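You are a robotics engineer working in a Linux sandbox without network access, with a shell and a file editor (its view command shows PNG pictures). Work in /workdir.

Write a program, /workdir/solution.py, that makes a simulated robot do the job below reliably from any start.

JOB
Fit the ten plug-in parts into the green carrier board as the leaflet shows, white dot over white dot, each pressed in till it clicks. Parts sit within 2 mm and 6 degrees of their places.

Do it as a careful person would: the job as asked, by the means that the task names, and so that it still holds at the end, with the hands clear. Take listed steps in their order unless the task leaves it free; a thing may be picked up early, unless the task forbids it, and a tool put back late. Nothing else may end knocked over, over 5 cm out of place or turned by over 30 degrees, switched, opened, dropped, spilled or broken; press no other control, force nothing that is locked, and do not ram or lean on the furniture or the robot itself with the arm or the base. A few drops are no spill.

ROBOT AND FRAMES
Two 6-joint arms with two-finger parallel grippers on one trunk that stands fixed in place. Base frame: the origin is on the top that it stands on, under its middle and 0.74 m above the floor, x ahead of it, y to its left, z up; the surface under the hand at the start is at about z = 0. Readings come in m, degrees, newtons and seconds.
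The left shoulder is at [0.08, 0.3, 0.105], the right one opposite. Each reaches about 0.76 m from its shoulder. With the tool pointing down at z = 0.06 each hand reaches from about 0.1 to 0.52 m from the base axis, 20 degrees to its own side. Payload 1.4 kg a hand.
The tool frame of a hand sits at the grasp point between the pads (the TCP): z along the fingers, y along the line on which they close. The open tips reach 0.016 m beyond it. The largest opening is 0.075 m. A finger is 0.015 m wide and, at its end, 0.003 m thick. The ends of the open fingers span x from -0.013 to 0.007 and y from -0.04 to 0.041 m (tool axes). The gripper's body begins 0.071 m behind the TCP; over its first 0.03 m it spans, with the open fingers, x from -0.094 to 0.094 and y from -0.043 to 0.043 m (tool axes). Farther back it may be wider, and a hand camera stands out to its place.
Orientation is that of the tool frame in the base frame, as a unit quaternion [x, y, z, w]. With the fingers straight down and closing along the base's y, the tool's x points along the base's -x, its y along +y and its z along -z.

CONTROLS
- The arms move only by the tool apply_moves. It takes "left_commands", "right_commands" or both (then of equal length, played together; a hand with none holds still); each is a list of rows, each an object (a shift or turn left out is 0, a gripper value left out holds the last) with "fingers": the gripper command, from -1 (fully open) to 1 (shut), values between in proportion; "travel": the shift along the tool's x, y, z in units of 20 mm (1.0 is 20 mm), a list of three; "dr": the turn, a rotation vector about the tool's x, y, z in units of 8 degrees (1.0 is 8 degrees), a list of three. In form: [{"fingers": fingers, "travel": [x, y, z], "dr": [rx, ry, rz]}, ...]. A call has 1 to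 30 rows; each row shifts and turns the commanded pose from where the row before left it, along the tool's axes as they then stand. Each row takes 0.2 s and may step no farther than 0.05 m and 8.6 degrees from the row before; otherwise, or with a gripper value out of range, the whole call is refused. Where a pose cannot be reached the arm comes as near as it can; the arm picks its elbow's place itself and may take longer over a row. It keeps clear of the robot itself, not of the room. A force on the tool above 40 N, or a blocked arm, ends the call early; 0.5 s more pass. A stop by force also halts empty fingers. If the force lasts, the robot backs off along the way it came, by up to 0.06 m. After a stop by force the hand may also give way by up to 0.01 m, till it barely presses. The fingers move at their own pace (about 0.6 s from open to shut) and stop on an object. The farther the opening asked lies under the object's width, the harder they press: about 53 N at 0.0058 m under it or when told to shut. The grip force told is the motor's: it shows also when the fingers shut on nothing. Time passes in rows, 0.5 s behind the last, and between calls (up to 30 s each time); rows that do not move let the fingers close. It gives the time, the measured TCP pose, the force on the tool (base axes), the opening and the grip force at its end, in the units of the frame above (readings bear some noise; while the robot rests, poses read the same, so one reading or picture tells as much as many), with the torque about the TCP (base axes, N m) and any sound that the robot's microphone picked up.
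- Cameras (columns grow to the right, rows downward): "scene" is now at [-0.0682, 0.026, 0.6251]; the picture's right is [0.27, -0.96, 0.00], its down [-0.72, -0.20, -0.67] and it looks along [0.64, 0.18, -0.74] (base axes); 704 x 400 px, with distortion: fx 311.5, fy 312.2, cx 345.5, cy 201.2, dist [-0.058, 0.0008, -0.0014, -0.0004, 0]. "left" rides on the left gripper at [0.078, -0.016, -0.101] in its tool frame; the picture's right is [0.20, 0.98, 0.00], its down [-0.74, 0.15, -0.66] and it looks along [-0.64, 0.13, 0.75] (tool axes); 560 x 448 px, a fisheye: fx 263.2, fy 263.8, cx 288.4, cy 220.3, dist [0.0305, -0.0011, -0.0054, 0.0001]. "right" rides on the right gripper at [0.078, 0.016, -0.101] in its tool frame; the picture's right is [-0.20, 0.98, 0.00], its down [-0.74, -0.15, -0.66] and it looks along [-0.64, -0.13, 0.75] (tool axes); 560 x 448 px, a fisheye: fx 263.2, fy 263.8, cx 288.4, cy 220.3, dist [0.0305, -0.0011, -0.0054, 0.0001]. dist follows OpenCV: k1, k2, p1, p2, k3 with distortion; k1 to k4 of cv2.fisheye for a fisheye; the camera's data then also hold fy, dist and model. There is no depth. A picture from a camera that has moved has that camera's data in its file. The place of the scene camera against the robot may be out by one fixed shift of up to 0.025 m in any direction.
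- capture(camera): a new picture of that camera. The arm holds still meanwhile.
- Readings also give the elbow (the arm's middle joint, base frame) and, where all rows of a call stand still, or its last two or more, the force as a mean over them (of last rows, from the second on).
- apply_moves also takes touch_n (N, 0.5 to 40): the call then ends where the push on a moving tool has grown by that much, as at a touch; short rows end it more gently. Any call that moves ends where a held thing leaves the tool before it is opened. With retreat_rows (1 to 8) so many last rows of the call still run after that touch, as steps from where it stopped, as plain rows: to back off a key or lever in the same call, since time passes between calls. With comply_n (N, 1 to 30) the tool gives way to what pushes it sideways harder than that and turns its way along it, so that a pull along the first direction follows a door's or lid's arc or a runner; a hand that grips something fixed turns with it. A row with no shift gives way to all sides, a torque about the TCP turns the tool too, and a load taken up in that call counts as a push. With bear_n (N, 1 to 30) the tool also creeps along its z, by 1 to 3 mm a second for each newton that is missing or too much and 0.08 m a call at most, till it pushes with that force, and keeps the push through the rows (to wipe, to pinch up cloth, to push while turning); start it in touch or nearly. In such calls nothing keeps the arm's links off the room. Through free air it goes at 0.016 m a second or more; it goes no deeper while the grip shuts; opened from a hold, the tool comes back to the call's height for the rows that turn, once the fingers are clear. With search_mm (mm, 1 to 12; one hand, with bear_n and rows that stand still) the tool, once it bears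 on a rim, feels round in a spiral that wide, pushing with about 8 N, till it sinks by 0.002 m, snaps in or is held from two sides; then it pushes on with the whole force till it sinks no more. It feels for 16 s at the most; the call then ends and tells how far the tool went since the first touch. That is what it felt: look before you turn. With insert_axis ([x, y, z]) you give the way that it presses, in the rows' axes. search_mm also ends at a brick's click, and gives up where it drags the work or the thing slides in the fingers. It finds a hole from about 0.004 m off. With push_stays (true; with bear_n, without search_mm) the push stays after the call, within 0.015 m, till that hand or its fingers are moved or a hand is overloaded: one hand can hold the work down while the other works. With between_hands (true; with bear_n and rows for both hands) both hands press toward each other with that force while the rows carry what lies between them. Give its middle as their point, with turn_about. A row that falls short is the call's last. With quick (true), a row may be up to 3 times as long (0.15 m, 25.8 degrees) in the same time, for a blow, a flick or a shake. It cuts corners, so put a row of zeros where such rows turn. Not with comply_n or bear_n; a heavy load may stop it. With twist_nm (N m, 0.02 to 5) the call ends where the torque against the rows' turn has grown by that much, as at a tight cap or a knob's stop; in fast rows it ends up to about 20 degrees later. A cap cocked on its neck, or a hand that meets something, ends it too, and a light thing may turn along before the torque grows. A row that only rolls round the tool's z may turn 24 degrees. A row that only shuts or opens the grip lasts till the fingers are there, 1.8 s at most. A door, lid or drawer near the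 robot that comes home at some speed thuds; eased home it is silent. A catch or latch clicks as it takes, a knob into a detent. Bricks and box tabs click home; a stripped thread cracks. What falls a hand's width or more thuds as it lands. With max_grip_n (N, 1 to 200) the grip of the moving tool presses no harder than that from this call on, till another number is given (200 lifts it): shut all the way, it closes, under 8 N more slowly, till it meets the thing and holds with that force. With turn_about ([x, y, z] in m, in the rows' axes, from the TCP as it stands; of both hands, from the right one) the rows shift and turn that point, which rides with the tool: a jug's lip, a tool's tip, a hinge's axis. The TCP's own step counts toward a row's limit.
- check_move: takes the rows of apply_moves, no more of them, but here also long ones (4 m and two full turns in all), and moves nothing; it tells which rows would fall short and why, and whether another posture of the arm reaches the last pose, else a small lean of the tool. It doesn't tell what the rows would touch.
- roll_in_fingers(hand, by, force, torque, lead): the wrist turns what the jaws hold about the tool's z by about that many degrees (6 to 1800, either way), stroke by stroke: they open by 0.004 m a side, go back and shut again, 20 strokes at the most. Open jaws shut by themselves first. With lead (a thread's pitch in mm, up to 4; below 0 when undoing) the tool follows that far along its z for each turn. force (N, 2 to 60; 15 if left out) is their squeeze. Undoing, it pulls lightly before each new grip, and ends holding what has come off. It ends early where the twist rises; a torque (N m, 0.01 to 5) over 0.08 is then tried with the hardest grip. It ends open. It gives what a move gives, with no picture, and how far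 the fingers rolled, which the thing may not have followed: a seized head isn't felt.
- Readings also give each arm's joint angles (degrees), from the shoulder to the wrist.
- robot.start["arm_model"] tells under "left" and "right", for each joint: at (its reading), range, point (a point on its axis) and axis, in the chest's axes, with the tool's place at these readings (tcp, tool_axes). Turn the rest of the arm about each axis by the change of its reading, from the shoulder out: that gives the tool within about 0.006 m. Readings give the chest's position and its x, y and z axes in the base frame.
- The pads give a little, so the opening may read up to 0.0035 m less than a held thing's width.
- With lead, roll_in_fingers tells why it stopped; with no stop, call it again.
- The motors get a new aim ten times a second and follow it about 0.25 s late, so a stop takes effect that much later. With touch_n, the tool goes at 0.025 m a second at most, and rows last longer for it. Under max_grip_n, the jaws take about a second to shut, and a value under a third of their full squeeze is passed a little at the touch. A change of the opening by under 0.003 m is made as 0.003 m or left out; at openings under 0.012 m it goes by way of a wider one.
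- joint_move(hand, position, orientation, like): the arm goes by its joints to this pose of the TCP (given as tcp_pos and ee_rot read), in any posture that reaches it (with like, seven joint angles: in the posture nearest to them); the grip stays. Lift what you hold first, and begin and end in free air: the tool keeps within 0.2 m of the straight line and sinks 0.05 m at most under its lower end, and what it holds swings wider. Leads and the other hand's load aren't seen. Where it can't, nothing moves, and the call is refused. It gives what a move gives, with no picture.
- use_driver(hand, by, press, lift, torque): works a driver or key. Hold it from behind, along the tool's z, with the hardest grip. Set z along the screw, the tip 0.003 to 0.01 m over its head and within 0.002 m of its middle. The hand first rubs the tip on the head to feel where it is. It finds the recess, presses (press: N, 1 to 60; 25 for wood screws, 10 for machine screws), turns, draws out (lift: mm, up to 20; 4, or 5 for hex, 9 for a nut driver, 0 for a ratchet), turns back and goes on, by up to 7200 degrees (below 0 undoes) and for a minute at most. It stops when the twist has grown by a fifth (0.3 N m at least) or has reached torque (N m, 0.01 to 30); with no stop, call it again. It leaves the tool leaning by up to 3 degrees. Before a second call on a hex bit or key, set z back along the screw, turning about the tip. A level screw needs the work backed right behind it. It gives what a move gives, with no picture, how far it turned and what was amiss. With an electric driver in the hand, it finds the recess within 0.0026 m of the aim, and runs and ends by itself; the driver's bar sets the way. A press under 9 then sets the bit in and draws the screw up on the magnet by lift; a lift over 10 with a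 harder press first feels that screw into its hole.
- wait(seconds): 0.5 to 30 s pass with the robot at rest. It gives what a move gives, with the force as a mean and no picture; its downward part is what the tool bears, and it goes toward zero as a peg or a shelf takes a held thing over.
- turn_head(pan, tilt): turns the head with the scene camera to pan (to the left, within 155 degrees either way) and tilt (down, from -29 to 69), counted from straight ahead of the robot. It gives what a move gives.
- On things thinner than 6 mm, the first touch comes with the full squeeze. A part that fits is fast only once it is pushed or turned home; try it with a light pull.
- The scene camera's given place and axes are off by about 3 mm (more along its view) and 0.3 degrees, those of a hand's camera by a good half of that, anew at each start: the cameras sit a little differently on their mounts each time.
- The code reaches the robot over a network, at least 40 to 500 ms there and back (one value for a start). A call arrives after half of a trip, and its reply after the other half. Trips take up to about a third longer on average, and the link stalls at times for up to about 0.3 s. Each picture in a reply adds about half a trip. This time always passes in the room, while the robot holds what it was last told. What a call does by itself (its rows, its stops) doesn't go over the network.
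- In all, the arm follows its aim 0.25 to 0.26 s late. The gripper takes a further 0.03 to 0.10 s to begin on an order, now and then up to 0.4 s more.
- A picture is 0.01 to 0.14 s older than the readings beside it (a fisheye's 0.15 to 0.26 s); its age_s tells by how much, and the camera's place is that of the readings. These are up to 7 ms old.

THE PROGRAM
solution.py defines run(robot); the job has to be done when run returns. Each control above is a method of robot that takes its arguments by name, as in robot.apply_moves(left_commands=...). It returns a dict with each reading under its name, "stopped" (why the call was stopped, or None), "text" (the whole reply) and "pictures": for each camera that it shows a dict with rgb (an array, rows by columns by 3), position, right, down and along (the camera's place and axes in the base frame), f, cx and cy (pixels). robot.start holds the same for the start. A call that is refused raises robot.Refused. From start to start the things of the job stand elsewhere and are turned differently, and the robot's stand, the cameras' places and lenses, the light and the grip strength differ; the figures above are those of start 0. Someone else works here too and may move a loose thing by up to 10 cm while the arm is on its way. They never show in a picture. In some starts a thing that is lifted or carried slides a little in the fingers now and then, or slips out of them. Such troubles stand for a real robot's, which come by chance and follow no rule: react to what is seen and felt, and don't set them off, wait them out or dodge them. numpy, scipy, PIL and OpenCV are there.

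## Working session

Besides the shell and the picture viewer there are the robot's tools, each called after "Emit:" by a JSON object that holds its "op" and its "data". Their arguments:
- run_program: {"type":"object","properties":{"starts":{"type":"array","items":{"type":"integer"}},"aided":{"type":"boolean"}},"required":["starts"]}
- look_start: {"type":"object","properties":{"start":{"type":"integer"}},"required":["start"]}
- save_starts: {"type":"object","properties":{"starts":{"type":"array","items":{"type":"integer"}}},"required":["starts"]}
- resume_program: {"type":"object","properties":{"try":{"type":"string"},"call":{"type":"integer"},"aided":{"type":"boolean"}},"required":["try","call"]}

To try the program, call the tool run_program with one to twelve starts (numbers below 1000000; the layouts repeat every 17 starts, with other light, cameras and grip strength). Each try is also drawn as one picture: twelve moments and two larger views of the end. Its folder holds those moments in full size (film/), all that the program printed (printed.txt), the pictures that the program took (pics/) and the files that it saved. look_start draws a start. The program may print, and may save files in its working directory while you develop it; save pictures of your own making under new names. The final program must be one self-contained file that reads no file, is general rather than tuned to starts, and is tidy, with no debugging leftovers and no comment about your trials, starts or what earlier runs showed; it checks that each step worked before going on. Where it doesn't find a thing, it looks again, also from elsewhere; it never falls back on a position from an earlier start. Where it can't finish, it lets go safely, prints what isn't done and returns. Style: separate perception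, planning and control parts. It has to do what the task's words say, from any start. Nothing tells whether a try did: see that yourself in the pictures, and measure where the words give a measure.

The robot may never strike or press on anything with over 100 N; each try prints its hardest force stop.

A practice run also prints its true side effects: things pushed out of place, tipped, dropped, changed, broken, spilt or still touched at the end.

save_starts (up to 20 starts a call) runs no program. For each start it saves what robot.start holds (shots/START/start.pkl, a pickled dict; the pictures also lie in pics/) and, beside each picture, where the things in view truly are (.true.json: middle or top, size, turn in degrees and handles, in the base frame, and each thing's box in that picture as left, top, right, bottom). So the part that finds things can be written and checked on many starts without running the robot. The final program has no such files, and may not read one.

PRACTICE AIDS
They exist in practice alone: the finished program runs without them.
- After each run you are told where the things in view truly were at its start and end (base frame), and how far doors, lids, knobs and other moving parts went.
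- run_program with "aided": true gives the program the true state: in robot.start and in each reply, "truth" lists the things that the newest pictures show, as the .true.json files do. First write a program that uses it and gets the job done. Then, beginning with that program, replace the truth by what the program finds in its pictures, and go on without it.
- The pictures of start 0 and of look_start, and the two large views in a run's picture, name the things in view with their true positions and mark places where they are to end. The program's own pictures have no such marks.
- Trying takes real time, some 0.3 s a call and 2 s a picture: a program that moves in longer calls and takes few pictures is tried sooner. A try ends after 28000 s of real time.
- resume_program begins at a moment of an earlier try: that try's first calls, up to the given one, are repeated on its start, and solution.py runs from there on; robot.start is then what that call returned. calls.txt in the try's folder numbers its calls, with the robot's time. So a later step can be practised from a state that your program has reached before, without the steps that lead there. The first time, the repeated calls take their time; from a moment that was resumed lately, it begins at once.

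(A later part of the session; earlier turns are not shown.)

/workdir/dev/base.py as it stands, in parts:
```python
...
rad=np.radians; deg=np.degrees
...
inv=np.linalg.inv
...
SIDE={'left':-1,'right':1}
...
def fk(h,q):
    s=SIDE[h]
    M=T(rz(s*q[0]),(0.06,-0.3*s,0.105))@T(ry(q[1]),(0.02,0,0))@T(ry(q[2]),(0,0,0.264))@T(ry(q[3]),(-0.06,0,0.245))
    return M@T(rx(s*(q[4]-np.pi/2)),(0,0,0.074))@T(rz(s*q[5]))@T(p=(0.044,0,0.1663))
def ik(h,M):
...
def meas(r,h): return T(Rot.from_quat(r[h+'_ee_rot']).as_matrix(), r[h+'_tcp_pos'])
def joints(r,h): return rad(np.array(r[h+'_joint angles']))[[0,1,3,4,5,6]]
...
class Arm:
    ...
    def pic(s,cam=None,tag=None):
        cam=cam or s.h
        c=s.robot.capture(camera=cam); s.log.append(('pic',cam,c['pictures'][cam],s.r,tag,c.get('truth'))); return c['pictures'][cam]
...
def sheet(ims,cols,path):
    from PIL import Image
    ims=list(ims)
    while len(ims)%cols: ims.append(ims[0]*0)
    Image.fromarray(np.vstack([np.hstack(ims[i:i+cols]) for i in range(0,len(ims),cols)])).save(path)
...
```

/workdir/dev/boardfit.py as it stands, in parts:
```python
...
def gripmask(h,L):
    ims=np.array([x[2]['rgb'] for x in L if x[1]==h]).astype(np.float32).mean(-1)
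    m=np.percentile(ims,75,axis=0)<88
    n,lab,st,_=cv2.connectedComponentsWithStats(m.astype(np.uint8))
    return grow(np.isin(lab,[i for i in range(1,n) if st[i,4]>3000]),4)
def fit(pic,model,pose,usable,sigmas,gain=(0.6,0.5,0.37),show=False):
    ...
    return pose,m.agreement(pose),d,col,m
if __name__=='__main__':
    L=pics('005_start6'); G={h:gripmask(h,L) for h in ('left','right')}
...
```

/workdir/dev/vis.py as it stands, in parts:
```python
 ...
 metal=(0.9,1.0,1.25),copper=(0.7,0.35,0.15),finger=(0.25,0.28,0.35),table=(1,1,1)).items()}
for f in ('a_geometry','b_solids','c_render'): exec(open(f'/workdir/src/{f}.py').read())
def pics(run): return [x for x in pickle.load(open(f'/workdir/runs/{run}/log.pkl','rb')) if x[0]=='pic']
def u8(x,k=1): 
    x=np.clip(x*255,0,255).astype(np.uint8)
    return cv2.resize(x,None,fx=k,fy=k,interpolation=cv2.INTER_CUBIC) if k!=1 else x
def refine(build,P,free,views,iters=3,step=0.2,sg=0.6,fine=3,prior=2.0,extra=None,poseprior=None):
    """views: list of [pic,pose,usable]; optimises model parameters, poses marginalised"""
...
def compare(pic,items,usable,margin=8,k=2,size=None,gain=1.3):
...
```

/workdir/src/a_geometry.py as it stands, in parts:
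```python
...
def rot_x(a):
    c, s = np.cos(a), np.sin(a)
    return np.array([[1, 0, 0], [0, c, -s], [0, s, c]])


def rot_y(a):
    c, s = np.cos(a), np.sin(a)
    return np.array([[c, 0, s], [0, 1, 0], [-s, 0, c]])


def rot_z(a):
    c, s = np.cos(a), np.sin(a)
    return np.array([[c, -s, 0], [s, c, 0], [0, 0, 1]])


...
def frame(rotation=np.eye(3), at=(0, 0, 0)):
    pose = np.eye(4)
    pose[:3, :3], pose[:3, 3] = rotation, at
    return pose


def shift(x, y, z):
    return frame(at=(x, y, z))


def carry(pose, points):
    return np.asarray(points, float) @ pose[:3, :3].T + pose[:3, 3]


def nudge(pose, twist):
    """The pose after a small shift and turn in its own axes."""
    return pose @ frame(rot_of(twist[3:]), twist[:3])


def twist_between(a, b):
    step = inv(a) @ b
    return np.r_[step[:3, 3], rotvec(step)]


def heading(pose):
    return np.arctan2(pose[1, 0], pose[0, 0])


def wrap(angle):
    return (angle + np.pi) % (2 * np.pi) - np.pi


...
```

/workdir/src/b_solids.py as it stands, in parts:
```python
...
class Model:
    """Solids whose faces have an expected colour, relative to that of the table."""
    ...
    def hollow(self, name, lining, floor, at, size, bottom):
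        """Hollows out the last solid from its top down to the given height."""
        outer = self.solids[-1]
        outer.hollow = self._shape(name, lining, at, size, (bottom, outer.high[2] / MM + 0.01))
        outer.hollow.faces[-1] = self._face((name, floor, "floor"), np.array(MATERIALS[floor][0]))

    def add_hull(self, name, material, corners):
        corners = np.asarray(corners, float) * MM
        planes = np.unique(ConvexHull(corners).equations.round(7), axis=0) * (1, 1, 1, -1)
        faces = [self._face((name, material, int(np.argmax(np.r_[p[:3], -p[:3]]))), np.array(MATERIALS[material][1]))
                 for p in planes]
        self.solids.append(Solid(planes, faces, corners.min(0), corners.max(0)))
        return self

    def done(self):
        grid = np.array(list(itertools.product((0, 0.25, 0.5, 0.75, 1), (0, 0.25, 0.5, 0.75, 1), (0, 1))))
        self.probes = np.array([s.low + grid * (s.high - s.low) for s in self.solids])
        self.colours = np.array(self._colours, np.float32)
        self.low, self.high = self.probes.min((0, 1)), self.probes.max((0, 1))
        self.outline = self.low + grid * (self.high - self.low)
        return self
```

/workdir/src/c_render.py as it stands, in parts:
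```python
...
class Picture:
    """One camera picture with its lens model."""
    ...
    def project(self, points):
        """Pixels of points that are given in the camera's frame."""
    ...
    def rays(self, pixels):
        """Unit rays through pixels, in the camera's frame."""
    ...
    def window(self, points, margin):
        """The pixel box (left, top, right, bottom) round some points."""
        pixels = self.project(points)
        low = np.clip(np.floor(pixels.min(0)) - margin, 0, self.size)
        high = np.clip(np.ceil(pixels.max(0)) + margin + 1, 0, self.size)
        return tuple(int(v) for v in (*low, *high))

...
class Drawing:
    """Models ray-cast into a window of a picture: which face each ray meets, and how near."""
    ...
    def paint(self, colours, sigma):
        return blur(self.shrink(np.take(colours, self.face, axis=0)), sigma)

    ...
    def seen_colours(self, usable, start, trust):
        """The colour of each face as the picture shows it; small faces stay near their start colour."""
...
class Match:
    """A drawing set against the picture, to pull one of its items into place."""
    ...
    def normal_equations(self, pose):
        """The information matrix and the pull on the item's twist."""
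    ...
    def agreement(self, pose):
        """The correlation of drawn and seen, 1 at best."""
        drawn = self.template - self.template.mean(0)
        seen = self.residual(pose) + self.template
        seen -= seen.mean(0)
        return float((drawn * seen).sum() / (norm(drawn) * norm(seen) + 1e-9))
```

```bash
cd /workdir/dev; cat > ../src/b_things.py <<'EOF'
# Colours of a material's upward and sideways faces, as multiples of the table's colour.
MATERIALS = {
    "green": ((0.22, 0.62, 0.42), (0.15, 0.40, 0.28)),
    "grey": ((0.62, 0.70, 0.95), (0.40, 0.45, 0.60)),
    "white": ((1.20, 1.33, 1.65), (0.75, 0.82, 0.98)),
    "print": ((0.75, 1.00, 1.10), (0.75, 1.00, 1.10)),
    "lining": ((0.50, 0.55, 0.65), (0.50, 0.55, 0.65)),
    "dark": ((0.15, 0.17, 0.20), (0.13, 0.14, 0.16)),
    "black": ((0.25, 0.28, 0.36), (0.15, 0.17, 0.21)),
    "red": ((0.92, 0.25, 0.30), (0.60, 0.15, 0.18)),
    "blue": ((0.32, 0.62, 1.35), (0.12, 0.25, 0.65)),
    "navy": ((0.18, 0.40, 1.10), (0.10, 0.22, 0.60)),
    "purple": ((0.65, 0.32, 1.10), (0.40, 0.18, 0.70)),
    "yellow": ((1.15, 1.05, 0.20), (0.75, 0.65, 0.10)),
    "orange": ((1.25, 0.72, 0.25), (0.85, 0.45, 0.14)),
    "teal": ((0.25, 0.95, 1.00), (0.12, 0.55, 0.55)),
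    "metal": ((0.90, 1.00, 1.25), (0.65, 0.70, 0.82)),
    "copper": ((0.70, 0.35, 0.18), (0.55, 0.26, 0.12)),
    "finger": ((0.30, 0.33, 0.42), (0.27, 0.30, 0.38)),
}

BOARD_HEIGHT = 0.018      # top of the green board over the table
SOCKET_HEIGHT = 5.7
SOCKET_WALL = 2.2

# Plug-in modules: length and width. Each has a long header at -x, a short one and the dot at +x.
MODULES = {"driver": (28, 24), "regulator": (34, 22), "processor": (56, 26), "sensor": (22, 18), "radio": (38, 20)}

# The board's places in the order of the leaflet: part, middle, field colour, label width.
# The board's x runs to the right along its rows, its y from the buzzer's row to the drivers'.
PLACES = [
    ("driver", (-71.8, 44.8), "red", 24), ("driver", (-25.8, 44.8), "red", 24), ("driver", (20.1, 44.8), "red", 24),
    ("regulator", (69.0, 44.8), "blue", 31),
    ("processor", (-57.9, -1.0), "black", 32),
    ("sensor", (8.15, -1.0), "purple", 20.5),
    ("radio", (64.1, -1.0), "yellow", 16),
    ("relay", (-58.0, -44.95), "orange", 17), ("fuse", (0.1, -44.95), "teal", 13), ("buzzer", (58.1, -44.95), "black", 21),
]


def board_model():
    model = Model()
    model.add("plate", "grey", (0, 0), (237, 170.5), (-BOARD_HEIGHT / MM, -11))
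    model.add("board", "green", (0, 0), (203.7, 141), (-1.6, 0))

    def socket(name, at, size, floor):
        model.add(name, "white", at, np.add(size, SOCKET_WALL * (1 + np.ndim(size))), (0, SOCKET_HEIGHT))
        model.hollow(name, "lining", floor, at, size, 0.3)

    for index, (kind, (x, y), colour, label) in enumerate(PLACES):
        if kind in MODULES:
            length, width = MODULES[kind]
            field, end = (length + 8.8, width + 8.8), length / 2 - 2.5
            socket((index, "long"), (x - end, y), (5.3, width + 0.25), "dark")
            socket((index, "short"), (x + end, y + 3), (5.3, width - 5.75), "dark")
            model.add((index, "dot"), "white", (x + end, y - width / 2 + 1.27), 2.43, (0, 0.1))
        else:
            field, size = {"relay": ((29, 23), (20.2, 14.2)), "fuse": ((29, 18), (20.2, 9.2)),
                           "buzzer": ((27, 27), 9.3)}[kind]
            socket(index, (x, y), size, colour)
        model.add("outline", "white", (x, y), np.add(field, 1), (0, 0.03))
        model.add(index, colour, (x, y), field, (0, 0.06))
        model.add("label", "print", (x, y - field[1] / 2 - 3.4), (label, 3.7), (0, 0.03))
    return model.done()
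EOF
sed -i "s/for f in ('a_geometry','b_solids','c_render')/for f in ('a_geometry','b_solids','b_things','c_render')/" vis.py
cat > bposes2.py <<'EOF'
from boardfit import *
L=pics('005_start6'); out,G=pickle.load(open('bposes.pkl','rb'))
model=board_model(); B=frame(rot_z(-np.pi/2),(0.315,-0.016,0.02))
res={}
for n,(pose,a) in out.items():
    if a<0.6: continue
    x=L[n]; pic=Picture(x[2]); us=pic.valid&~G[x[1]]
    pose[:3,3]/=0.98
    pose,a,d,col,m=fit(pic,model,pose,us,[2,1,0.6,0.5])
    H,g=m.normal_equations(pose); sd=np.sqrt(np.diag(inv(H)))
    print(n,round(a,2),sd[:3]*1000,deg(sd[3:]))
    res[n]=(x[1],pose,H,pic.given,x[3])
pickle.dump(res,open('bposes2.pkl','wb'))
EOF
python3 bposes2.py | awk 'NR%6==0'
cat > cal.py <<'EOF'
from vis import *
import base
from scipy.optimize import least_squares
res=pickle.load(open('bposes2.pkl','rb'))
res.pop(60,None)
def chain(h,q):
    s=SIDE[h]; F=[frame(rot_z(s*q[0]),(0.06,-0.3*s,0.105))]
    F.append(F[-1]@frame(rot_y(q[1]),(0.02,0,0))); F.append(F[-1]@frame(rot_y(q[2]),(0,0,0.264))); F.append(F[-1]@frame(rot_y(q[3]),(-0.06,0,0.245)))
    F.append(F[-1]@frame(rot_x(s*(q[4]-np.pi/2)),(0,0,0.074))); F.append(F[-1]@frame(rot_z(s*q[5])))
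    ax=[s*F[0][:3,2],F[1][:3,1],F[2][:3,1],F[3][:3,1],s*F[4][:3,0],s*F[5][:3,2]]
    return F,ax
MASS=[(1,1.47,(0,0,0.13)),(2,0.98,(-0.054,0,0.12)),(3,0.47,(0,0,0.06)),(4,0.4,(0,0,0.01)),(5,0.7,(0.005,0,0.07))]
def grav(h,q):
    F,ax=chain(h,q); tau=np.zeros(6)
    for l,m,c in MASS:
        p=carry(F[l],c)
        for j in range(l+1): tau[j]+=np.cross(p-F[j][:3,3],[0,0,-9.81*m])@ax[j]
    return tau
D=[]
for n,(h,pose,H,given,r) in res.items():
    q=joints(r,h); cam=inv(meas(r,h))@given
    D.append([n,h,pose,given,q,cam])
cams={h:np.mean([d[5] for d in D if d[1]==h],0) for h in SIDE}
for h in SIDE:
    u,_,v=np.linalg.svd(cams[h][:3,:3]); cams[h][:3,:3]=u@v
for d in D:
    d[4]=ik(d[1],d[3]@inv(cams[d[1]])); d[5]=grav(d[1],d[4])
def resid(x,mode,show=False):
    B=frame(rot_z(x[2]-np.pi/2),(x[0],x[1],x[3])); out=[]
    for n,h,pose,given,q,tau in D:
        k=5+(0 if h=='left' else 30); o,c,b,mt,e=x[k:k+30].reshape(5,6)
        dq=o+(c*tau if 'c' in mode else 0)+(b*np.tanh(tau/0.05) if 'b' in mode else 0)
        C=fk(h,q+dq)@nudge(cams[h],mt)
        if 'e' in mode: C=nudge(shift(0.06,-0.3*SIDE[h],0),e)@shift(-0.06,0.3*SIDE[h],0)@C
        p=pose.copy(); p[:3,3]*=1+x[4]
        t=twist_between(C,B@inv(p)); t=np.r_[C[:3,:3]@t[:3]*1000,C[:3,:3]@deg(t[3:])]
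        if show: print(n,h,deg(q).round(0),tau.round(2),t.round(2))
        out.append(t*np.r_[[1/0.5]*3,[1/0.2]*3])
    pr=np.r_[[0]*5,np.tile(np.r_[[1/0.1]*6,[1/0.1]*6,[1/0.05]*6,[1/0.0015]*3,[1/0.003]*3,[1/0.01]*6],2)]
    return np.r_[np.ravel(out),x*pr]
for mode in ('','c','cb','ce','cbe'):
    x=np.zeros(65); x[:4]=0.315,-0.016,0,0.02
    s=least_squares(resid,x,args=(mode,),loss='soft_l1'); r=s.fun[:len(D)*6].reshape(-1,6)
    print(mode,'rms mm',r[:,:3].std(0)*0.5,'deg',r[:,3:].std(0)*0.2,s.x[:5]*[1000,1000,57.3,1000,100])
    if mode in('c','cb'):
        for k in (5,35):
            o,c,b,mt,e=s.x[k:k+30].reshape(5,6); print(deg(o),deg(c),deg(b),mt[:3]*1000,deg(mt[3:]))
    if mode=='cb': resid(s.x,mode,True)
EOF
python3 cal.py
```

```text
6 0.89 [0.047 0.04  0.136] [0.08  0.109 0.039]
12 0.92 [0.026 0.049 0.048] [0.051 0.038 0.029]
19 0.89 [0.033 0.033 0.059] [0.082 0.054 0.033]
56 0.89 [0.053 0.066 0.186] [0.105 0.141 0.056]
62 0.9 [0.029 0.06  0.052] [0.056 0.04  0.035]
68 0.9 [0.04  0.03  0.074] [0.08  0.068 0.04 ]
 rms mm [0.692 0.665 0.502] deg [0.136 0.148 0.125] [309.73   -6.89    1.036  14.089   0.466]
c rms mm [0.671 0.652 0.449] deg [0.138 0.134 0.124] [308.81   -7.62    0.975  17.635   0.208]
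[-0.733  0.401 -0.086  2.934  1.215  1.815] [ 0.     0.015 -0.001 -0.003  0.102 -0.114] [-0.  0. -0.  0.  0.  0.] [-0.301  0.296  1.466] [0.138 0.047 0.047]
[ 0.26  -0.652  1.299 -0.062 -1.614 -3.185] [-0.     0.062 -0.089  0.191 -0.332 -0.352] [-0.  0.  0.  0. -0. -0.] [-1.235 -1.161 -3.447] [-0.111  0.042  0.069]
cb rms mm [0.654 0.608 0.438] deg [0.139 0.15  0.125] [308.914  -7.435   0.97   16.811   0.229]
[-0.753  0.361  0.125  2.896  1.12   1.765] [ 0.     0.01  -0.015 -1.263 -1.225 -0.144] [-0.     0.09   0.031  0.478  0.151 -0.742] [-0.148  0.287  1.539] [0.103 0.101 0.086]
[ 0.269 -0.396  1.125 -0.178 -1.732 -3.17 ] [-0.     0.054 -0.097  0.035 -3.739 -0.291] [ 0.    -0.099  0.277  0.058  0.422 -1.682] [-1.272 -1.212 -3.448] [-0.127  0.038  0.065]
0 left [32. 42. 60. 77. 89. 32.] [ 0.   10.81  5.11 -0.01  0.02 -0.  ] [ 2.01  0.57  0.67 -0.36  0.17  0.08]
1 left [ 38.  21.  95.  41. 108.  34.] [ 0.    8.66  5.68  0.61 -0.13  0.  ] [ 0.25  0.34  0.3   0.03  0.18 -0.08]
2 left [ 42.  26.  84.  56.  76. -45.] [0.   9.22 5.5  0.38 0.1  0.  ] [-0.72 -0.13  0.41 -0.01 -0.4   0.23]
3 left [ 34.  26.  86.  71. 110.  94.] [ 0.    8.73  5.06 -0.05 -0.14  0.  ] [-0.63 -1.18 -0.03  0.44  0.02 -0.12]
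5 left [ 49.  41.  61.  57. 112.  45.] [ 0.   11.18  5.66  0.54 -0.16 -0.  ] [ 0.93  0.24  0.69  0.11 -0.07 -0.02]
6 left [ 53.  52.  45.  68.  78. -35.] [ 0.   12.14  5.44  0.37  0.08 -0.  ] [-0.25  0.19 -0.96  0.07 -0.09  0.24]
7 left [40. 25. 89. 67. 90. 39.] [ 0.    8.67  5.06 -0.04  0.03 -0.  ] [ 0.08 -0.51  0.19 -0.17 -0.03 -0.22]
8 left [ 48.   7. 111.  42. 112.  44.] [ 0.    6.61  5.56  0.53 -0.16  0.  ] [ 0.53  0.75 -0.07 -0.13  0.05 -0.05]
9 left [ 52.  12. 103.  48.  78. -35.] [0.   7.28 5.5  0.43 0.08 0.  ] [ 0.1  -0.14 -1.27 -0.08 -0.23  0.11]
10 left [ 43.  11. 105.  69. 109. 103.] [ 0.    6.52  4.94 -0.12 -0.14  0.  ] [-0.56 -0.5   0.32 -0.05 -0.15 -0.13]
11 left [ 61.  10. 106.  64.  80. -89.] [0.   6.49 5.07 0.01 0.05 0.  ] [-0.68  0.27 -0.6   0.02 -0.35  0.17]
12 left [ 59.  28.  81.  54. 115.  55.] [ 0.    9.57  5.57  0.44 -0.19 -0.  ] [-0.46 -1.   -0.22  0.11 -0.09 -0.18]
13 left [ 62.  35.  71.  56.  81. -26.] [ 0.   10.44  5.61  0.47  0.06  0.  ] [ 0.43  0.12 -0.13  0.2   0.09  0.08]
15 left [42. 41. 63. 76. 89. 42.] [ 0.   10.7   5.11 -0.02  0.03 -0.  ] [ 0.   -1.34  0.44 -0.   -0.09 -0.13]
16 left [ 49.  23.  91.  46. 112.  45.] [ 0.    8.86  5.59  0.51 -0.16  0.  ] [1.28 0.52 0.09 0.02 0.26 0.02]
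17 left [ 53.  28.  82.  54.  79. -34.] [0.   9.52 5.57 0.44 0.08 0.  ] [ 0.04 -0.02 -0.06  0.03 -0.15  0.17]
18 left [ 45.  27.  85.  74. 109. 106.] [ 0.    8.75  4.95 -0.16 -0.14  0.  ] [-0.4  -1.17 -0.23  0.19 -0.12 -0.03]
19 left [ 60.  26.  85.  69.  80. -90.] [ 0.    8.82  5.1  -0.01  0.05 -0.  ] [-0.07  0.18 -0.32  0.27  0.07  0.09]
51 right [ 50.  40.  62.  57. 112.  45.] [ 0.   11.16  5.66  0.54 -0.16 -0.  ] [-0.04 -0.28  0.27 -0.06 -0.11  0.01]
52 right [ 53.  52.  44.  69.  78. -35.] [ 0.   12.13  5.43  0.38  0.08 -0.  ] [ 0.25 -0.41 -1.08  0.24  0.07 -0.09]
53 right [32. 44. 60. 78. 89. 31.] [ 0.   10.97  5.06 -0.07  0.02  0.  ] [0.68 0.77 0.15 0.17 0.14 0.19]
54 right [ 38.  21.  94.  41. 107.  34.] [ 0.    8.68  5.69  0.61 -0.13  0.  ] [ 1.14 -0.87  0.03  0.1   0.03  0.04]
55 right [ 42.  26.  84.  56.  76. -46.] [0.   9.23 5.49 0.37 0.1  0.  ] [-0.22 -0.28  0.38  0.07 -0.24 -0.21]
56 right [ 34.  26.  85.  71. 110.  93.] [ 0.    8.76  5.06 -0.05 -0.14  0.  ] [-0.36  0.77  0.23 -0.05  0.12  0.01]
57 right [  48.   22.   90.   70.   81. -102.] [ 0.    8.27  5.03 -0.07  0.05 -0.  ] [-0.9  -0.41 -0.12  0.01 -0.06 -0.21]
58 right [ 59.  29.  80.  54. 115.  55.] [ 0.    9.62  5.57  0.44 -0.18 -0.  ] [ 0.08 -0.04 -0.27 -0.07  0.05 -0.07]
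59 right [ 62.  35.  71.  56.  81. -26.] [ 0.   10.43  5.61  0.47  0.06  0.  ] [ 0.13  0.1   0.27 -0.1   0.01 -0.14]
61 right [39. 25. 88. 67. 89. 39.] [ 0.    8.66  5.05 -0.04  0.03 -0.  ] [-0.14  0.72 -0.21  0.08 -0.14  0.16]
62 right [ 48.   7. 111.  41. 111.  43.] [ 0.    6.64  5.55  0.52 -0.16  0.  ] [ 0.6  -0.74 -0.67  0.11  0.03  0.09]
63 right [ 52.  12. 103.  48.  78. -36.] [0.   7.32 5.5  0.42 0.08 0.  ] [-0.13  0.38  0.23 -0.02 -0.1   0.08]
64 right [ 43.  11. 105.  69. 109. 103.] [ 0.    6.56  4.95 -0.12 -0.14  0.  ] [-0.35  0.78  0.04 -0.12 -0.    0.  ]
65 right [ 60.  10. 106.  64.  81. -89.] [ 0.    6.53  5.07  0.    0.05 -0.  ] [-1.04  0.4   0.24 -0.08 -0.15 -0.02]
66 right [42. 42. 62. 76. 89. 41.] [ 0.   10.74  5.1  -0.02  0.03 -0.  ] [ 0.06  0.97  0.32 -0.02 -0.04  0.08]
67 right [ 49.  23.  92.  46. 112.  45.] [ 0.    8.91  5.58  0.5  -0.16  0.  ] [ 0.37 -0.24 -0.22  0.02  0.14  0.01]
68 right [ 53.  28.  81.  54.  79. -34.] [0.   9.56 5.55 0.43 0.08 0.  ] [ 0.35 -0.35  0.14  0.05  0.   -0.1 ]
69 right [ 46.  27.  84.  76. 109. 106.] [ 0.    8.8   4.96 -0.16 -0.14  0.  ] [-1.38  0.69 -0.25 -0.01 -0.24  0.1 ]
70 right [ 59.  26.  85.  69.  81. -90.] [ 0.    8.82  5.09 -0.02  0.05 -0.  ] [ 0.12 -0.28 -0.2  -0.1   0.23 -0.08]
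ce rms mm [0.631 0.6   0.362] deg [0.124 0.131 0.135] [307.326  -7.445   0.972  24.022  -0.149]
cbe rms mm [0.624 0.575 0.365] deg [0.126 0.138 0.132] [307.471  -7.137   0.974  23.135  -0.094]
```

```bash
cd /workdir/dev; cat > partfit.py <<'EOF'
from vis import *
from boardfit import gripmask
GAIN=np.float32((0.6,0.5,0.37))
def module(kind,P):
    L,W=MODULES[kind]; m=Model(); z=P['hh']; top=z+P['pt']; col={'driver':'red','regulator':'navy','processor':'black','sensor':'purple','radio':'yellow'}[kind]
    m.add('long','black',(-P['hx'],0),(P['hw'],P['l1']),(0,z)); m.add('short','black',(P['hx'],P['o2']),(P['hw'],P['l2']),(0,z))
    m.add('pcb',col,(0,0),(P['L'],P['W']),(z,top)); m.add('dot','white',(P['dx'],P['dy']),P['dr'],(top,top+0.15))
    blk=lambda n,mat,z0=top: m.add(n,mat,(P[n+'x'],P[n+'y']),(P[n+'a'],P[n+'b']),(z0,top+P[n+'h']))
    cyl=lambda n,mat: m.add(n,mat,(P[n+'x'],P[n+'y']),P[n+'r'],(top,top+P[n+'h']))
    if kind=='driver':
        blk('A','metal')
        for i in range(5): m.add('fin','metal',(P['Ax']+(i-2)*(P['Aa']-P['ft'])/4,P['Ay']),(P['ft'],P['Ab']),(top+P['Ah'],top+P['fh']))
    if kind=='regulator': blk('A','black'); cyl('B','metal'); cyl('C','metal')
    if kind=='processor': blk('A','metal'); blk('B','metal'); blk('C','black')
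    if kind=='sensor':
        blk('A','white'); t=top+P['Ah']
        m.add('arrow','dark',(P['Ax'],P['Ay']-1.8),(2.,6),(t,t+0.1)); m.add_hull('arrow','dark',[(P['Ax']+x,P['Ay']+y,zz) for x,y in ((-3.3,0.5),(3.3,0.5),(0,5.5)) for zz in (t,t+0.1)])
    if kind=='radio': blk('A','metal'); cyl('B','copper')
    return m.done()
def plug(kind,P):
    m=Model()
    if kind=='buzzer':
        m.add('body','black',(0,0),P['r'],(0,P['H'])); m.add('hole','metal',(0,0),P['r2'],(P['H'],P['H']+0.1))
    else:
        a,b=('black','orange') if kind=='relay' else ('teal','teal')
        m.add('plug',a,(0,0),(P['a'],P['b']),(0,P['hh'])); m.add('body',b,(0,0),(P['L'],P['W']),(P['hh'],P['H']))
    return m.done()
def p0(kind):
    if kind=='relay': return dict(a=19.6,b=13.6,hh=7,L=24,W=18,H=25)
    if kind=='fuse': return dict(a=19.6,b=8.6,hh=7,L=22,W=10,H=20)
    if kind=='buzzer': return dict(r=9,H=17,r2=1.8)
    L,W=MODULES[kind]
    P=dict(L=L,W=W,hh=7.,pt=1.6,hx=L/2-2.5,hw=4.7,l1=W-0.4,l2=W-6.4,o2=3,dx=L/2-3,dy=-W/2+3,dr=2.5)
    P.update({'driver':dict(Ax=0,Ay=1.5,Aa=15,Ab=15,Ah=3,ft=1.3,fh=12),
     'regulator':dict(Ax=-5,Ay=1.5,Aa=11,Ab=11,Ah=7,Bx=6,By=4.5,Br=3.7,Bh=11,Cx=6,Cy=-4.5,Cr=3.7,Ch=11),
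     'processor':dict(Ax=-2,Ay=1,Aa=24,Ab=19,Ah=3,Bx=18,By=-8,Ba=8,Bb=8,Bh=5,Cx=17,Cy=5,Ca=7,Cb=7,Ch=1.2),
     'sensor':dict(Ax=0,Ay=0.5,Aa=10,Ab=14,Ah=9),
     'radio':dict(Ax=-4,Ay=0,Aa=15,Ab=15,Ah=3,Bx=10,By=2,Br=3,Bh=11)}[kind])
    return P
def build(kind,P): return (module if kind in MODULES else plug)(kind,P)
NAMES={'motor driver module':'driver','regulator module':'regulator','processor module':'processor','motion sensor module':'sensor','radio module':'radio','power relay':'relay','fuse cartridge':'fuse','round buzzer':'buzzer'}
def rest(kind,yaw,x,y):
    if kind in('relay','fuse'):
        H,W=(25,18) if kind=='relay' else (20,10)
        return frame(rot_z(yaw)@rot_x(np.pi/2),(x,y,W/2000))@shift(0,0,-H/2000)
    return frame(rot_z(yaw),(x,y,0))
def refit(pic,model,pose,usable,sigmas,gain,prior=None):
    p0=pose; Hp=np.diag([1e4]*3+[1e1]*3) if prior is None else prior
    for sg in sigmas:
        win=pic.window(carry(pose,model.outline),12)
        if min(win[2]-win[0],win[3]-win[1])<20: return pose,0
        d=Drawing(pic,[(model,pose)],win,2); us=usable[d.pixels]
        col=d.expected*np.float32(gain)
        if sg<2: col=d.seen_colours(us,col,3)
        m=Match(d,0,pose,col,us,sg)
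        if m.count<20: return pose,0
        for it in range(10):
            H,g=m.normal_equations(pose); s=np.linalg.solve(H+Hp,g-Hp@twist_between(p0,pose)); pose=nudge(pose,s)
            if norm(s[:3])<2e-5: break
    return pose,m.agreement(pose)
def find(pic,us,kind,model,xy,yaws,reach=45):
    best=[]; Ci=inv(pic.given)
    for yaw in yaws:
        pose=Ci@rest(kind,yaw,*xy); win=pic.window(carry(pose,model.outline),5)
        if min(win[2]-win[0],win[3]-win[1])<20: continue
        d=Drawing(pic,[(model,pose)],win,1); big=pic.window(carry(pose,model.outline),reach)
        I=pic.rgb[big[1]:big[3],big[0]:big[2]]; gain=np.median(I[us[big[1]:big[3],big[0]:big[2]]],0)
        S=d.paint(d.expected*gain,1.2); sc=cv2.matchTemplate(I,S,cv2.TM_CCOEFF_NORMED); _,v,_,loc=cv2.minMaxLoc(sc)
        du=np.array(loc)+big[:2]-np.array(win[:2]); c=carry(pose,(model.low+model.high)/2); cw=carry(pic.given,c)
        ray=pic.given[:3,:3]@pic.rays(pic.project(c)+du); o=pic.given[:3,3]; p=o+ray*(cw[2]-o[2])/ray[2]
        best.append((v,Ci@shift(*(p-cw))@pic.given@pose,gain))
    best.sort(key=lambda b:-b[0]); out=[]
    for v,pose,gain in best[:3]:
        out.append(refit(pic,model,pose,us,[3,2,1.2,0.7],gain,np.diag([1/0.01**2]*3+[1/0.06**2]*3)))
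    return max(out,key=lambda o:o[1]) if out else (None,0)
if __name__=='__main__':
    data={}
    for run,st in (('005_start6',6),('006_start4',4)):
        L=pics(run); G={h:gripmask(h,L) for h in SIDE}; th=json.load(open(f'/workdir/shots/{st}/pics/000_scene.true.json'))['things']
        for n,x in enumerate(L):
            if not isinstance(x[4],tuple) or x[4][0]=='fingers': continue
            kind=NAMES[x[4][1]]; t=min((t for t in x[5] if t['name']==x[4][1]),key=lambda t:norm(np.subtract(t['centre'],th[x[4][0]]['centre'])))
            pic=Picture(x[2]); us=pic.valid&~G[x[1]]; model=build(kind,p0(kind))
            pose,a=find(pic,us,kind,model,t['centre'][:2],rad(t['yaw']+np.arange(0,360,180 if kind!='buzzer' else 360)))
            if pose is None: continue
            W=pic.given@pose
            data.setdefault(kind,[]).append((run,n,x[1],pose,a,round(deg(wrap(heading(W)-rad(t['yaw']))))))
    for k,v in data.items(): print(k,[(x[1],round(x[4],2),x[5]) for x in v])
    pickle.dump(data,open('pposes.pkl','wb'))
EOF
time python3 partfit.py
```

```text
driver [(20, 0.35, -2), (21, 0.69, 3), (22, 0.8, 2), (23, 0.85, -1), (24, 0.76, 179), (25, 0.78, -3), (26, 0.89, -3), (27, 0.76, -2), (71, 0.91, -4), (72, 0.8, 176), (73, 0.85, -2), (74, 0.82, 0), (75, 0.82, 0), (76, 0.87, -1), (78, 0.96, -6), (79, 0.88, -2)]
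processor [(28, 0.66, 1), (29, 0.61, -2), (30, 0.46, -1), (31, 0.44, -7), (32, 0.7, 175), (33, 0.55, 173), (34, 0.33, -179), (35, 0.77, -1), (80, 0.67, 175), (81, 0.52, -5), (82, 0.68, -3), (83, 0.74, -3), (84, 0.64, 1), (85, 0.54, -5), (86, 0.73, -1), (87, 0.69, -5), (4, 0.64, -3), (5, 0.57, 7), (6, 0.56, 6), (7, 0.36, -4), (8, 0.69, -3), (24, 0.43, 4), (25, 0.74, 5), (26, 0.77, 1), (27, 0.71, 2), (28, 0.66, 3), (29, 0.4, 2), (30, 0.51, -4)]
sensor [(36, 0.94, 0), (37, 0.77, -1), (38, 0.85, -1), (39, 0.95, -1), (40, 0.89, -2), (41, 0.88, -2), (42, 0.94, -1), (43, 0.84, -2), (9, 0.8, -3), (10, 0.87, -2), (11, 0.95, -2), (12, 0.87, 2), (13, 0.86, 0), (14, 0.84, -4), (15, 0.93, -5)]
fuse [(44, 0.62, 180), (45, 0.6, 1), (46, 0.71, -1), (47, 0.85, -1), (48, 0.77, -1), (49, 0.64, -1)]
radio [(88, 0.67, -4)]
relay [(89, 0.76, -1), (90, 0.78, -1), (91, 0.81, -3), (92, 0.92, -3), (93, 0.94, -4)]
buzzer [(94, 0.97, 2), (95, 0.98, 5), (96, 0.96, -4), (97, 0.97, 0), (98, 0.97, -2), (99, 0.97, 0)]
regulator [(0, 0.75, -4), (1, 0.74, 1), (2, 0.7, 2), (3, 0.63, -3), (17, 0.75, 6), (18, 0.73, 4), (19, 0.6, 2), (20, 0.63, 1), (21, 0.77, 1), (22, 0.79, 3), (23, 0.62, 0)]
real	0m11.104s
user	0m10.554s
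sys	0m0.448s
```

```bash
cd /workdir/dev; cat > pr.py <<'EOF'
from partfit import *
cv2.setNumThreads(1)
import os
RUNS=eval(os.environ.get('RUNS',"(('005_start6',6),('006_start4',4))"))
def views_of(kind,P):
    V=[]
    for run,st in RUNS:
        L=pics(run); G={h:gripmask(h,L) for h in SIDE}; th=json.load(open(f'/workdir/shots/{st}/pics/000_scene.true.json'))['things']
        for n,x in enumerate(L):
            if not isinstance(x[4],tuple) or x[4][0]=='fingers' or NAMES[x[4][1]]!=kind: continue
            t=min((t for t in x[5] if t['name']==x[4][1]),key=lambda t:norm(np.subtract(t['centre'],th[x[4][0]]['centre'])))
            pic=Picture(x[2]); us=pic.valid&~G[x[1]]
            pose,a=find(pic,us,kind,build(kind,P),t['centre'][:2],[rad(t['yaw'])],60)
            if a>0.55: V.append([pic,pose,us])
    return V
for kind in sys.argv[1:]:
    f=f'P_{kind}.pkl'; P={**p0(kind),**(pickle.load(open(f,'rb')) if os.path.exists(f) else {})}
    free=[k for k in P if k not in (('L',) if kind!='buzzer' else ('r',))]
    print('=====',kind)
    for rep in range(2):
        V=views_of(kind,P)[:16]; print(len(V))
        P=refine(lambda P:build(kind,P),P,free,V,4,step=0.25,fine=3,prior=1.5)
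    pickle.dump(P,open(f,'wb'))
    sheet(sum([list(c) for c in zip(*[compare(v[0],[(build(kind,P),v[1])],v[2],k=1,size=200)[:2] for v in (V*8)[:8]])],[]),8,f'/workdir/pics/m_{kind}.png')
EOF
(python3 pr.py driver sensor relay buzzer > pr1.log 2>&1 &  python3 pr.py processor regulator fuse radio > pr2.log 2>&1; wait); grep -v iter pr1.log pr2.log -h; python3 -c "
from PIL import Image; import numpy as np
Image.fromarray(np.vstack([np.array(Image.open(f'/workdir/pics/m_{k}.png')) for k in ('driver','processor','regulator','sensor')])).save('/workdir/pics/a.png')"
```

```text
===== driver
15
W=24.44, hh=7.84, pt=1.06, hx=11.48, hw=5.07, l1=23.40, l2=17.65, o2=2.88, dx=10.96, dy=-9.13, dr=2.49, Ax=0.05, Ay=0.38, Aa=15.19, Ab=15.10, Ah=1.86, ft=1.56, fh=11.41
15
W=24.38, hh=8.02, pt=0.80, hx=11.43, hw=5.28, l1=23.46, l2=17.68, o2=2.89, dx=10.95, dy=-9.14, dr=2.48, Ax=0.09, Ay=0.00, Aa=15.22, Ab=14.98, Ah=1.41, ft=1.56, fh=11.26
===== sensor
15
W=18.96, hh=8.15, pt=0.93, hx=8.45, hw=4.93, l1=17.66, l2=11.91, o2=2.93, dx=7.93, dy=-5.98, dr=2.53, Ax=-0.06, Ay=0.09, Aa=9.55, Ab=13.59, Ah=8.49
15
W=19.05, hh=8.42, pt=0.66, hx=8.38, hw=5.11, l1=17.59, l2=11.88, o2=2.95, dx=7.94, dy=-5.96, dr=2.50, Ax=-0.03, Ay=-0.13, Aa=9.45, Ab=13.53, Ah=8.26
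===== relay
5
a=19.83, b=14.01, hh=6.30, W=17.82, H=24.56
5
a=19.84, b=14.24, hh=5.93, W=17.63, H=24.23
===== buzzer
6
H=16.35, r2=1.43
6
H=15.96, r2=1.37
===== processor
16
W=25.97, hh=7.68, pt=0.49, hx=25.31, hw=5.32, l1=24.87, l2=19.41, o2=2.76, dx=24.90, dy=-9.97, dr=2.50, Ax=-2.40, Ay=0.26, Aa=22.46, Ab=17.84, Ah=3.32, Bx=16.60, By=-8.92, Ba=8.01, Bb=6.59, Bh=3.89, Cx=16.30, Cy=4.43, Ca=7.34(±0.1), Cb=6.41, Ch=1.16
16
W=25.90, hh=7.71, pt=0.40, hx=25.17, hw=5.59, l1=24.92, l2=19.43, o2=2.96, dx=24.95, dy=-9.77, dr=2.52, Ax=-2.50, Ay=0.24, Aa=21.86, Ab=17.54, Ah=4.04, Bx=15.95, By=-9.16, Ba=8.12, Bb=6.31, Bh=3.30, Cx=15.10, Cy=4.26, Ca=8.49(±0.1), Cb=5.90, Ch=1.33
===== regulator
11
W=22.06, hh=7.30, pt=1.38, hx=14.49, hw=4.83, l1=20.80, l2=15.62, o2=3.11, dx=14.09, dy=-7.75, dr=2.36, Ax=-4.75, Ay=0.74, Aa=11.14, Ab=11.25, Ah=7.58, Bx=6.03, By=4.88, Br=3.77, Bh=10.45, Cx=5.87, Cy=-4.59, Cr=3.55, Ch=10.72
11
W=22.04, hh=7.57, pt=1.15, hx=14.43, hw=4.85, l1=20.38, l2=15.63, o2=3.11, dx=14.05, dy=-7.65, dr=2.34, Ax=-4.64, Ay=0.40, Aa=11.22, Ab=11.43, Ah=7.72, Bx=5.99, By=4.96, Br=3.83, Bh=10.08, Cx=5.78, Cy=-4.57, Cr=3.57, Ch=10.44
===== fuse
6
a=20.02, b=8.51, hh=6.85, W=9.84, H=19.74
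6
a=20.19, b=8.48, hh=6.75, W=9.69, H=19.55
===== radio
1
W=20.28(±0.1), hh=7.96(±0.9), pt=3.96(±0.8), hx=15.59(±1.0), hw=4.73(±1.5), l1=19.60(±1.5), l2=13.63(±1.0), o2=2.72(±0.6), dx=16.35(±0.2), dy=-7.02(±0.2), dr=2.55, Ax=-3.85(±0.1), Ay=0.46, Aa=13.87, Ab=14.82, Ah=0.74(±0.5), Bx=9.75(±0.2), By=1.83(±0.2), Br=2.50, Bh=10.04(±0.9)
1
W=19.71(±0.1), hh=7.67(±0.8), pt=5.31(±0.6), hx=14.57(±0.9), hw=5.24(±1.4), l1=20.07(±0.7), l2=13.46(±0.9), o2=2.81(±0.5), dx=16.26(±0.1), dy=-6.89(±0.1), dr=2.56, Ax=-3.90(±0.1), Ay=0.75, Aa=13.79, Ab=14.86, Ah=0.42, Bx=9.84(±0.2), By=1.76(±0.2), Br=2.33, Bh=7.61(±0.9)
```

View /workdir/pics/a.png

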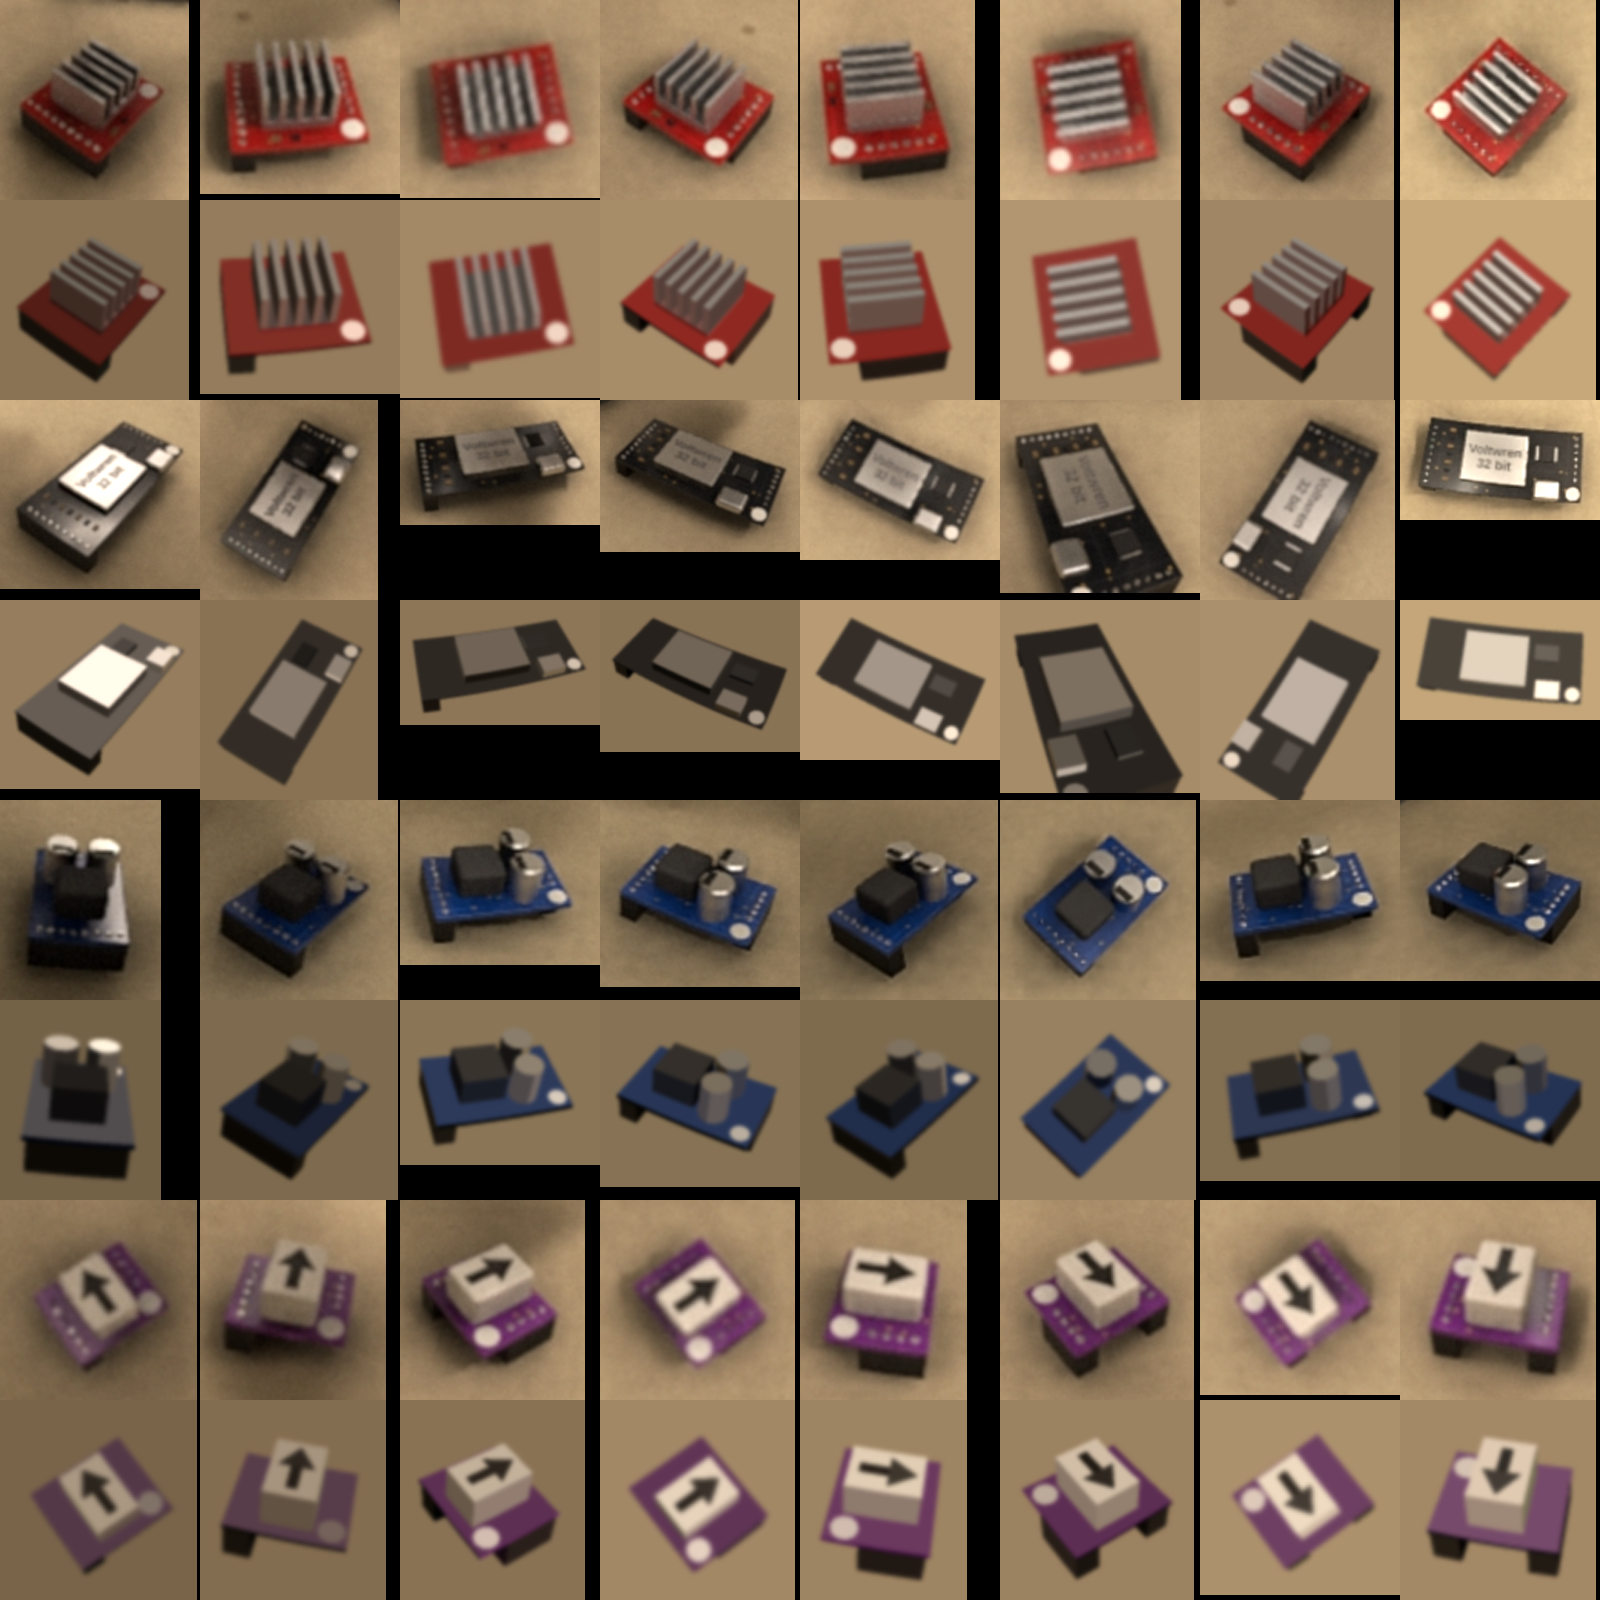

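```bash
cd /workdir/dev; python3 - <<'EOF'
from vis import *
import base
L=pics('006_start4')
ims=[]
for n in (32,36):
    x=L[n]; pic=Picture(x[2]); cam=inv(meas(x[3],'left'))@pic.given; w=x[3]['left_width']
    im=u8((pic.rgb[130:360,80:480])**0.6,2)
    for s in (-1,1):
        for p in [(0.007,0,0.016),(-0.013,0,0.016),(0,0,0.016),(0,0,0),(0.007,0,0),(0.01,0,-0.07),(0.01,0.03,-0.07),(-0.08,0,-0.07)]:
            uv=(pic.project(carry(inv(cam),(p[0],s*(w/2+p[1]),p[2])))-(80,130)+0.5)*2-0.5
            cv2.circle(im,tuple(int(round(v)) for v in uv),2,(255,0,0) if p[2]>0 else (0,255,0),-1)
    ims.append(im[::-1,::-1])
x=L[42]; pic=Picture(x[2]); G=meas(x[3],'left') 
r=[y for y in pickle.load(open('/workdir/runs/006_start4/log.pkl','rb')) if y[0]=='jmove' and y[1]=='left'][-3][3]; G=meas(r,'left')
# side view rectified in the near finger's plane
ys=np.arange(-0.135,0.0259,0.00035); xs=np.arange(0.14,-0.1399,-0.00035)
for yy in (-0.019,0.019):
    X=np.stack(np.broadcast_arrays(xs[None,:],yy,ys[:,None]),-1); uv=pic.project(carry(inv(pic.given)@G,X)).astype(np.float32)
    im=u8(cv2.remap(pic.rgb,uv[...,0],uv[...,1],cv2.INTER_CUBIC)**0.6)[:460,:800].copy()
    for gx in np.arange(-0.12,0.13,0.02):
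        for gz in np.arange(-0.12,0.021,0.02): cv2.circle(im,(int((0.14-gx)/0.00035),int((gz+0.135)/0.00035)),2 if abs(gx)+abs(gz)>1e-6 else 4,(255,0,0),-1)
    ims.append(im)
sheet(ims,2,'/workdir/pics/a.png')
EOF
```

```text
<stdin>:19: RuntimeWarning: invalid value encountered in power
/workdir/dev/vis.py:18: RuntimeWarning: invalid value encountered in cast
  x=np.clip(x*255,0,255).astype(np.uint8)
```

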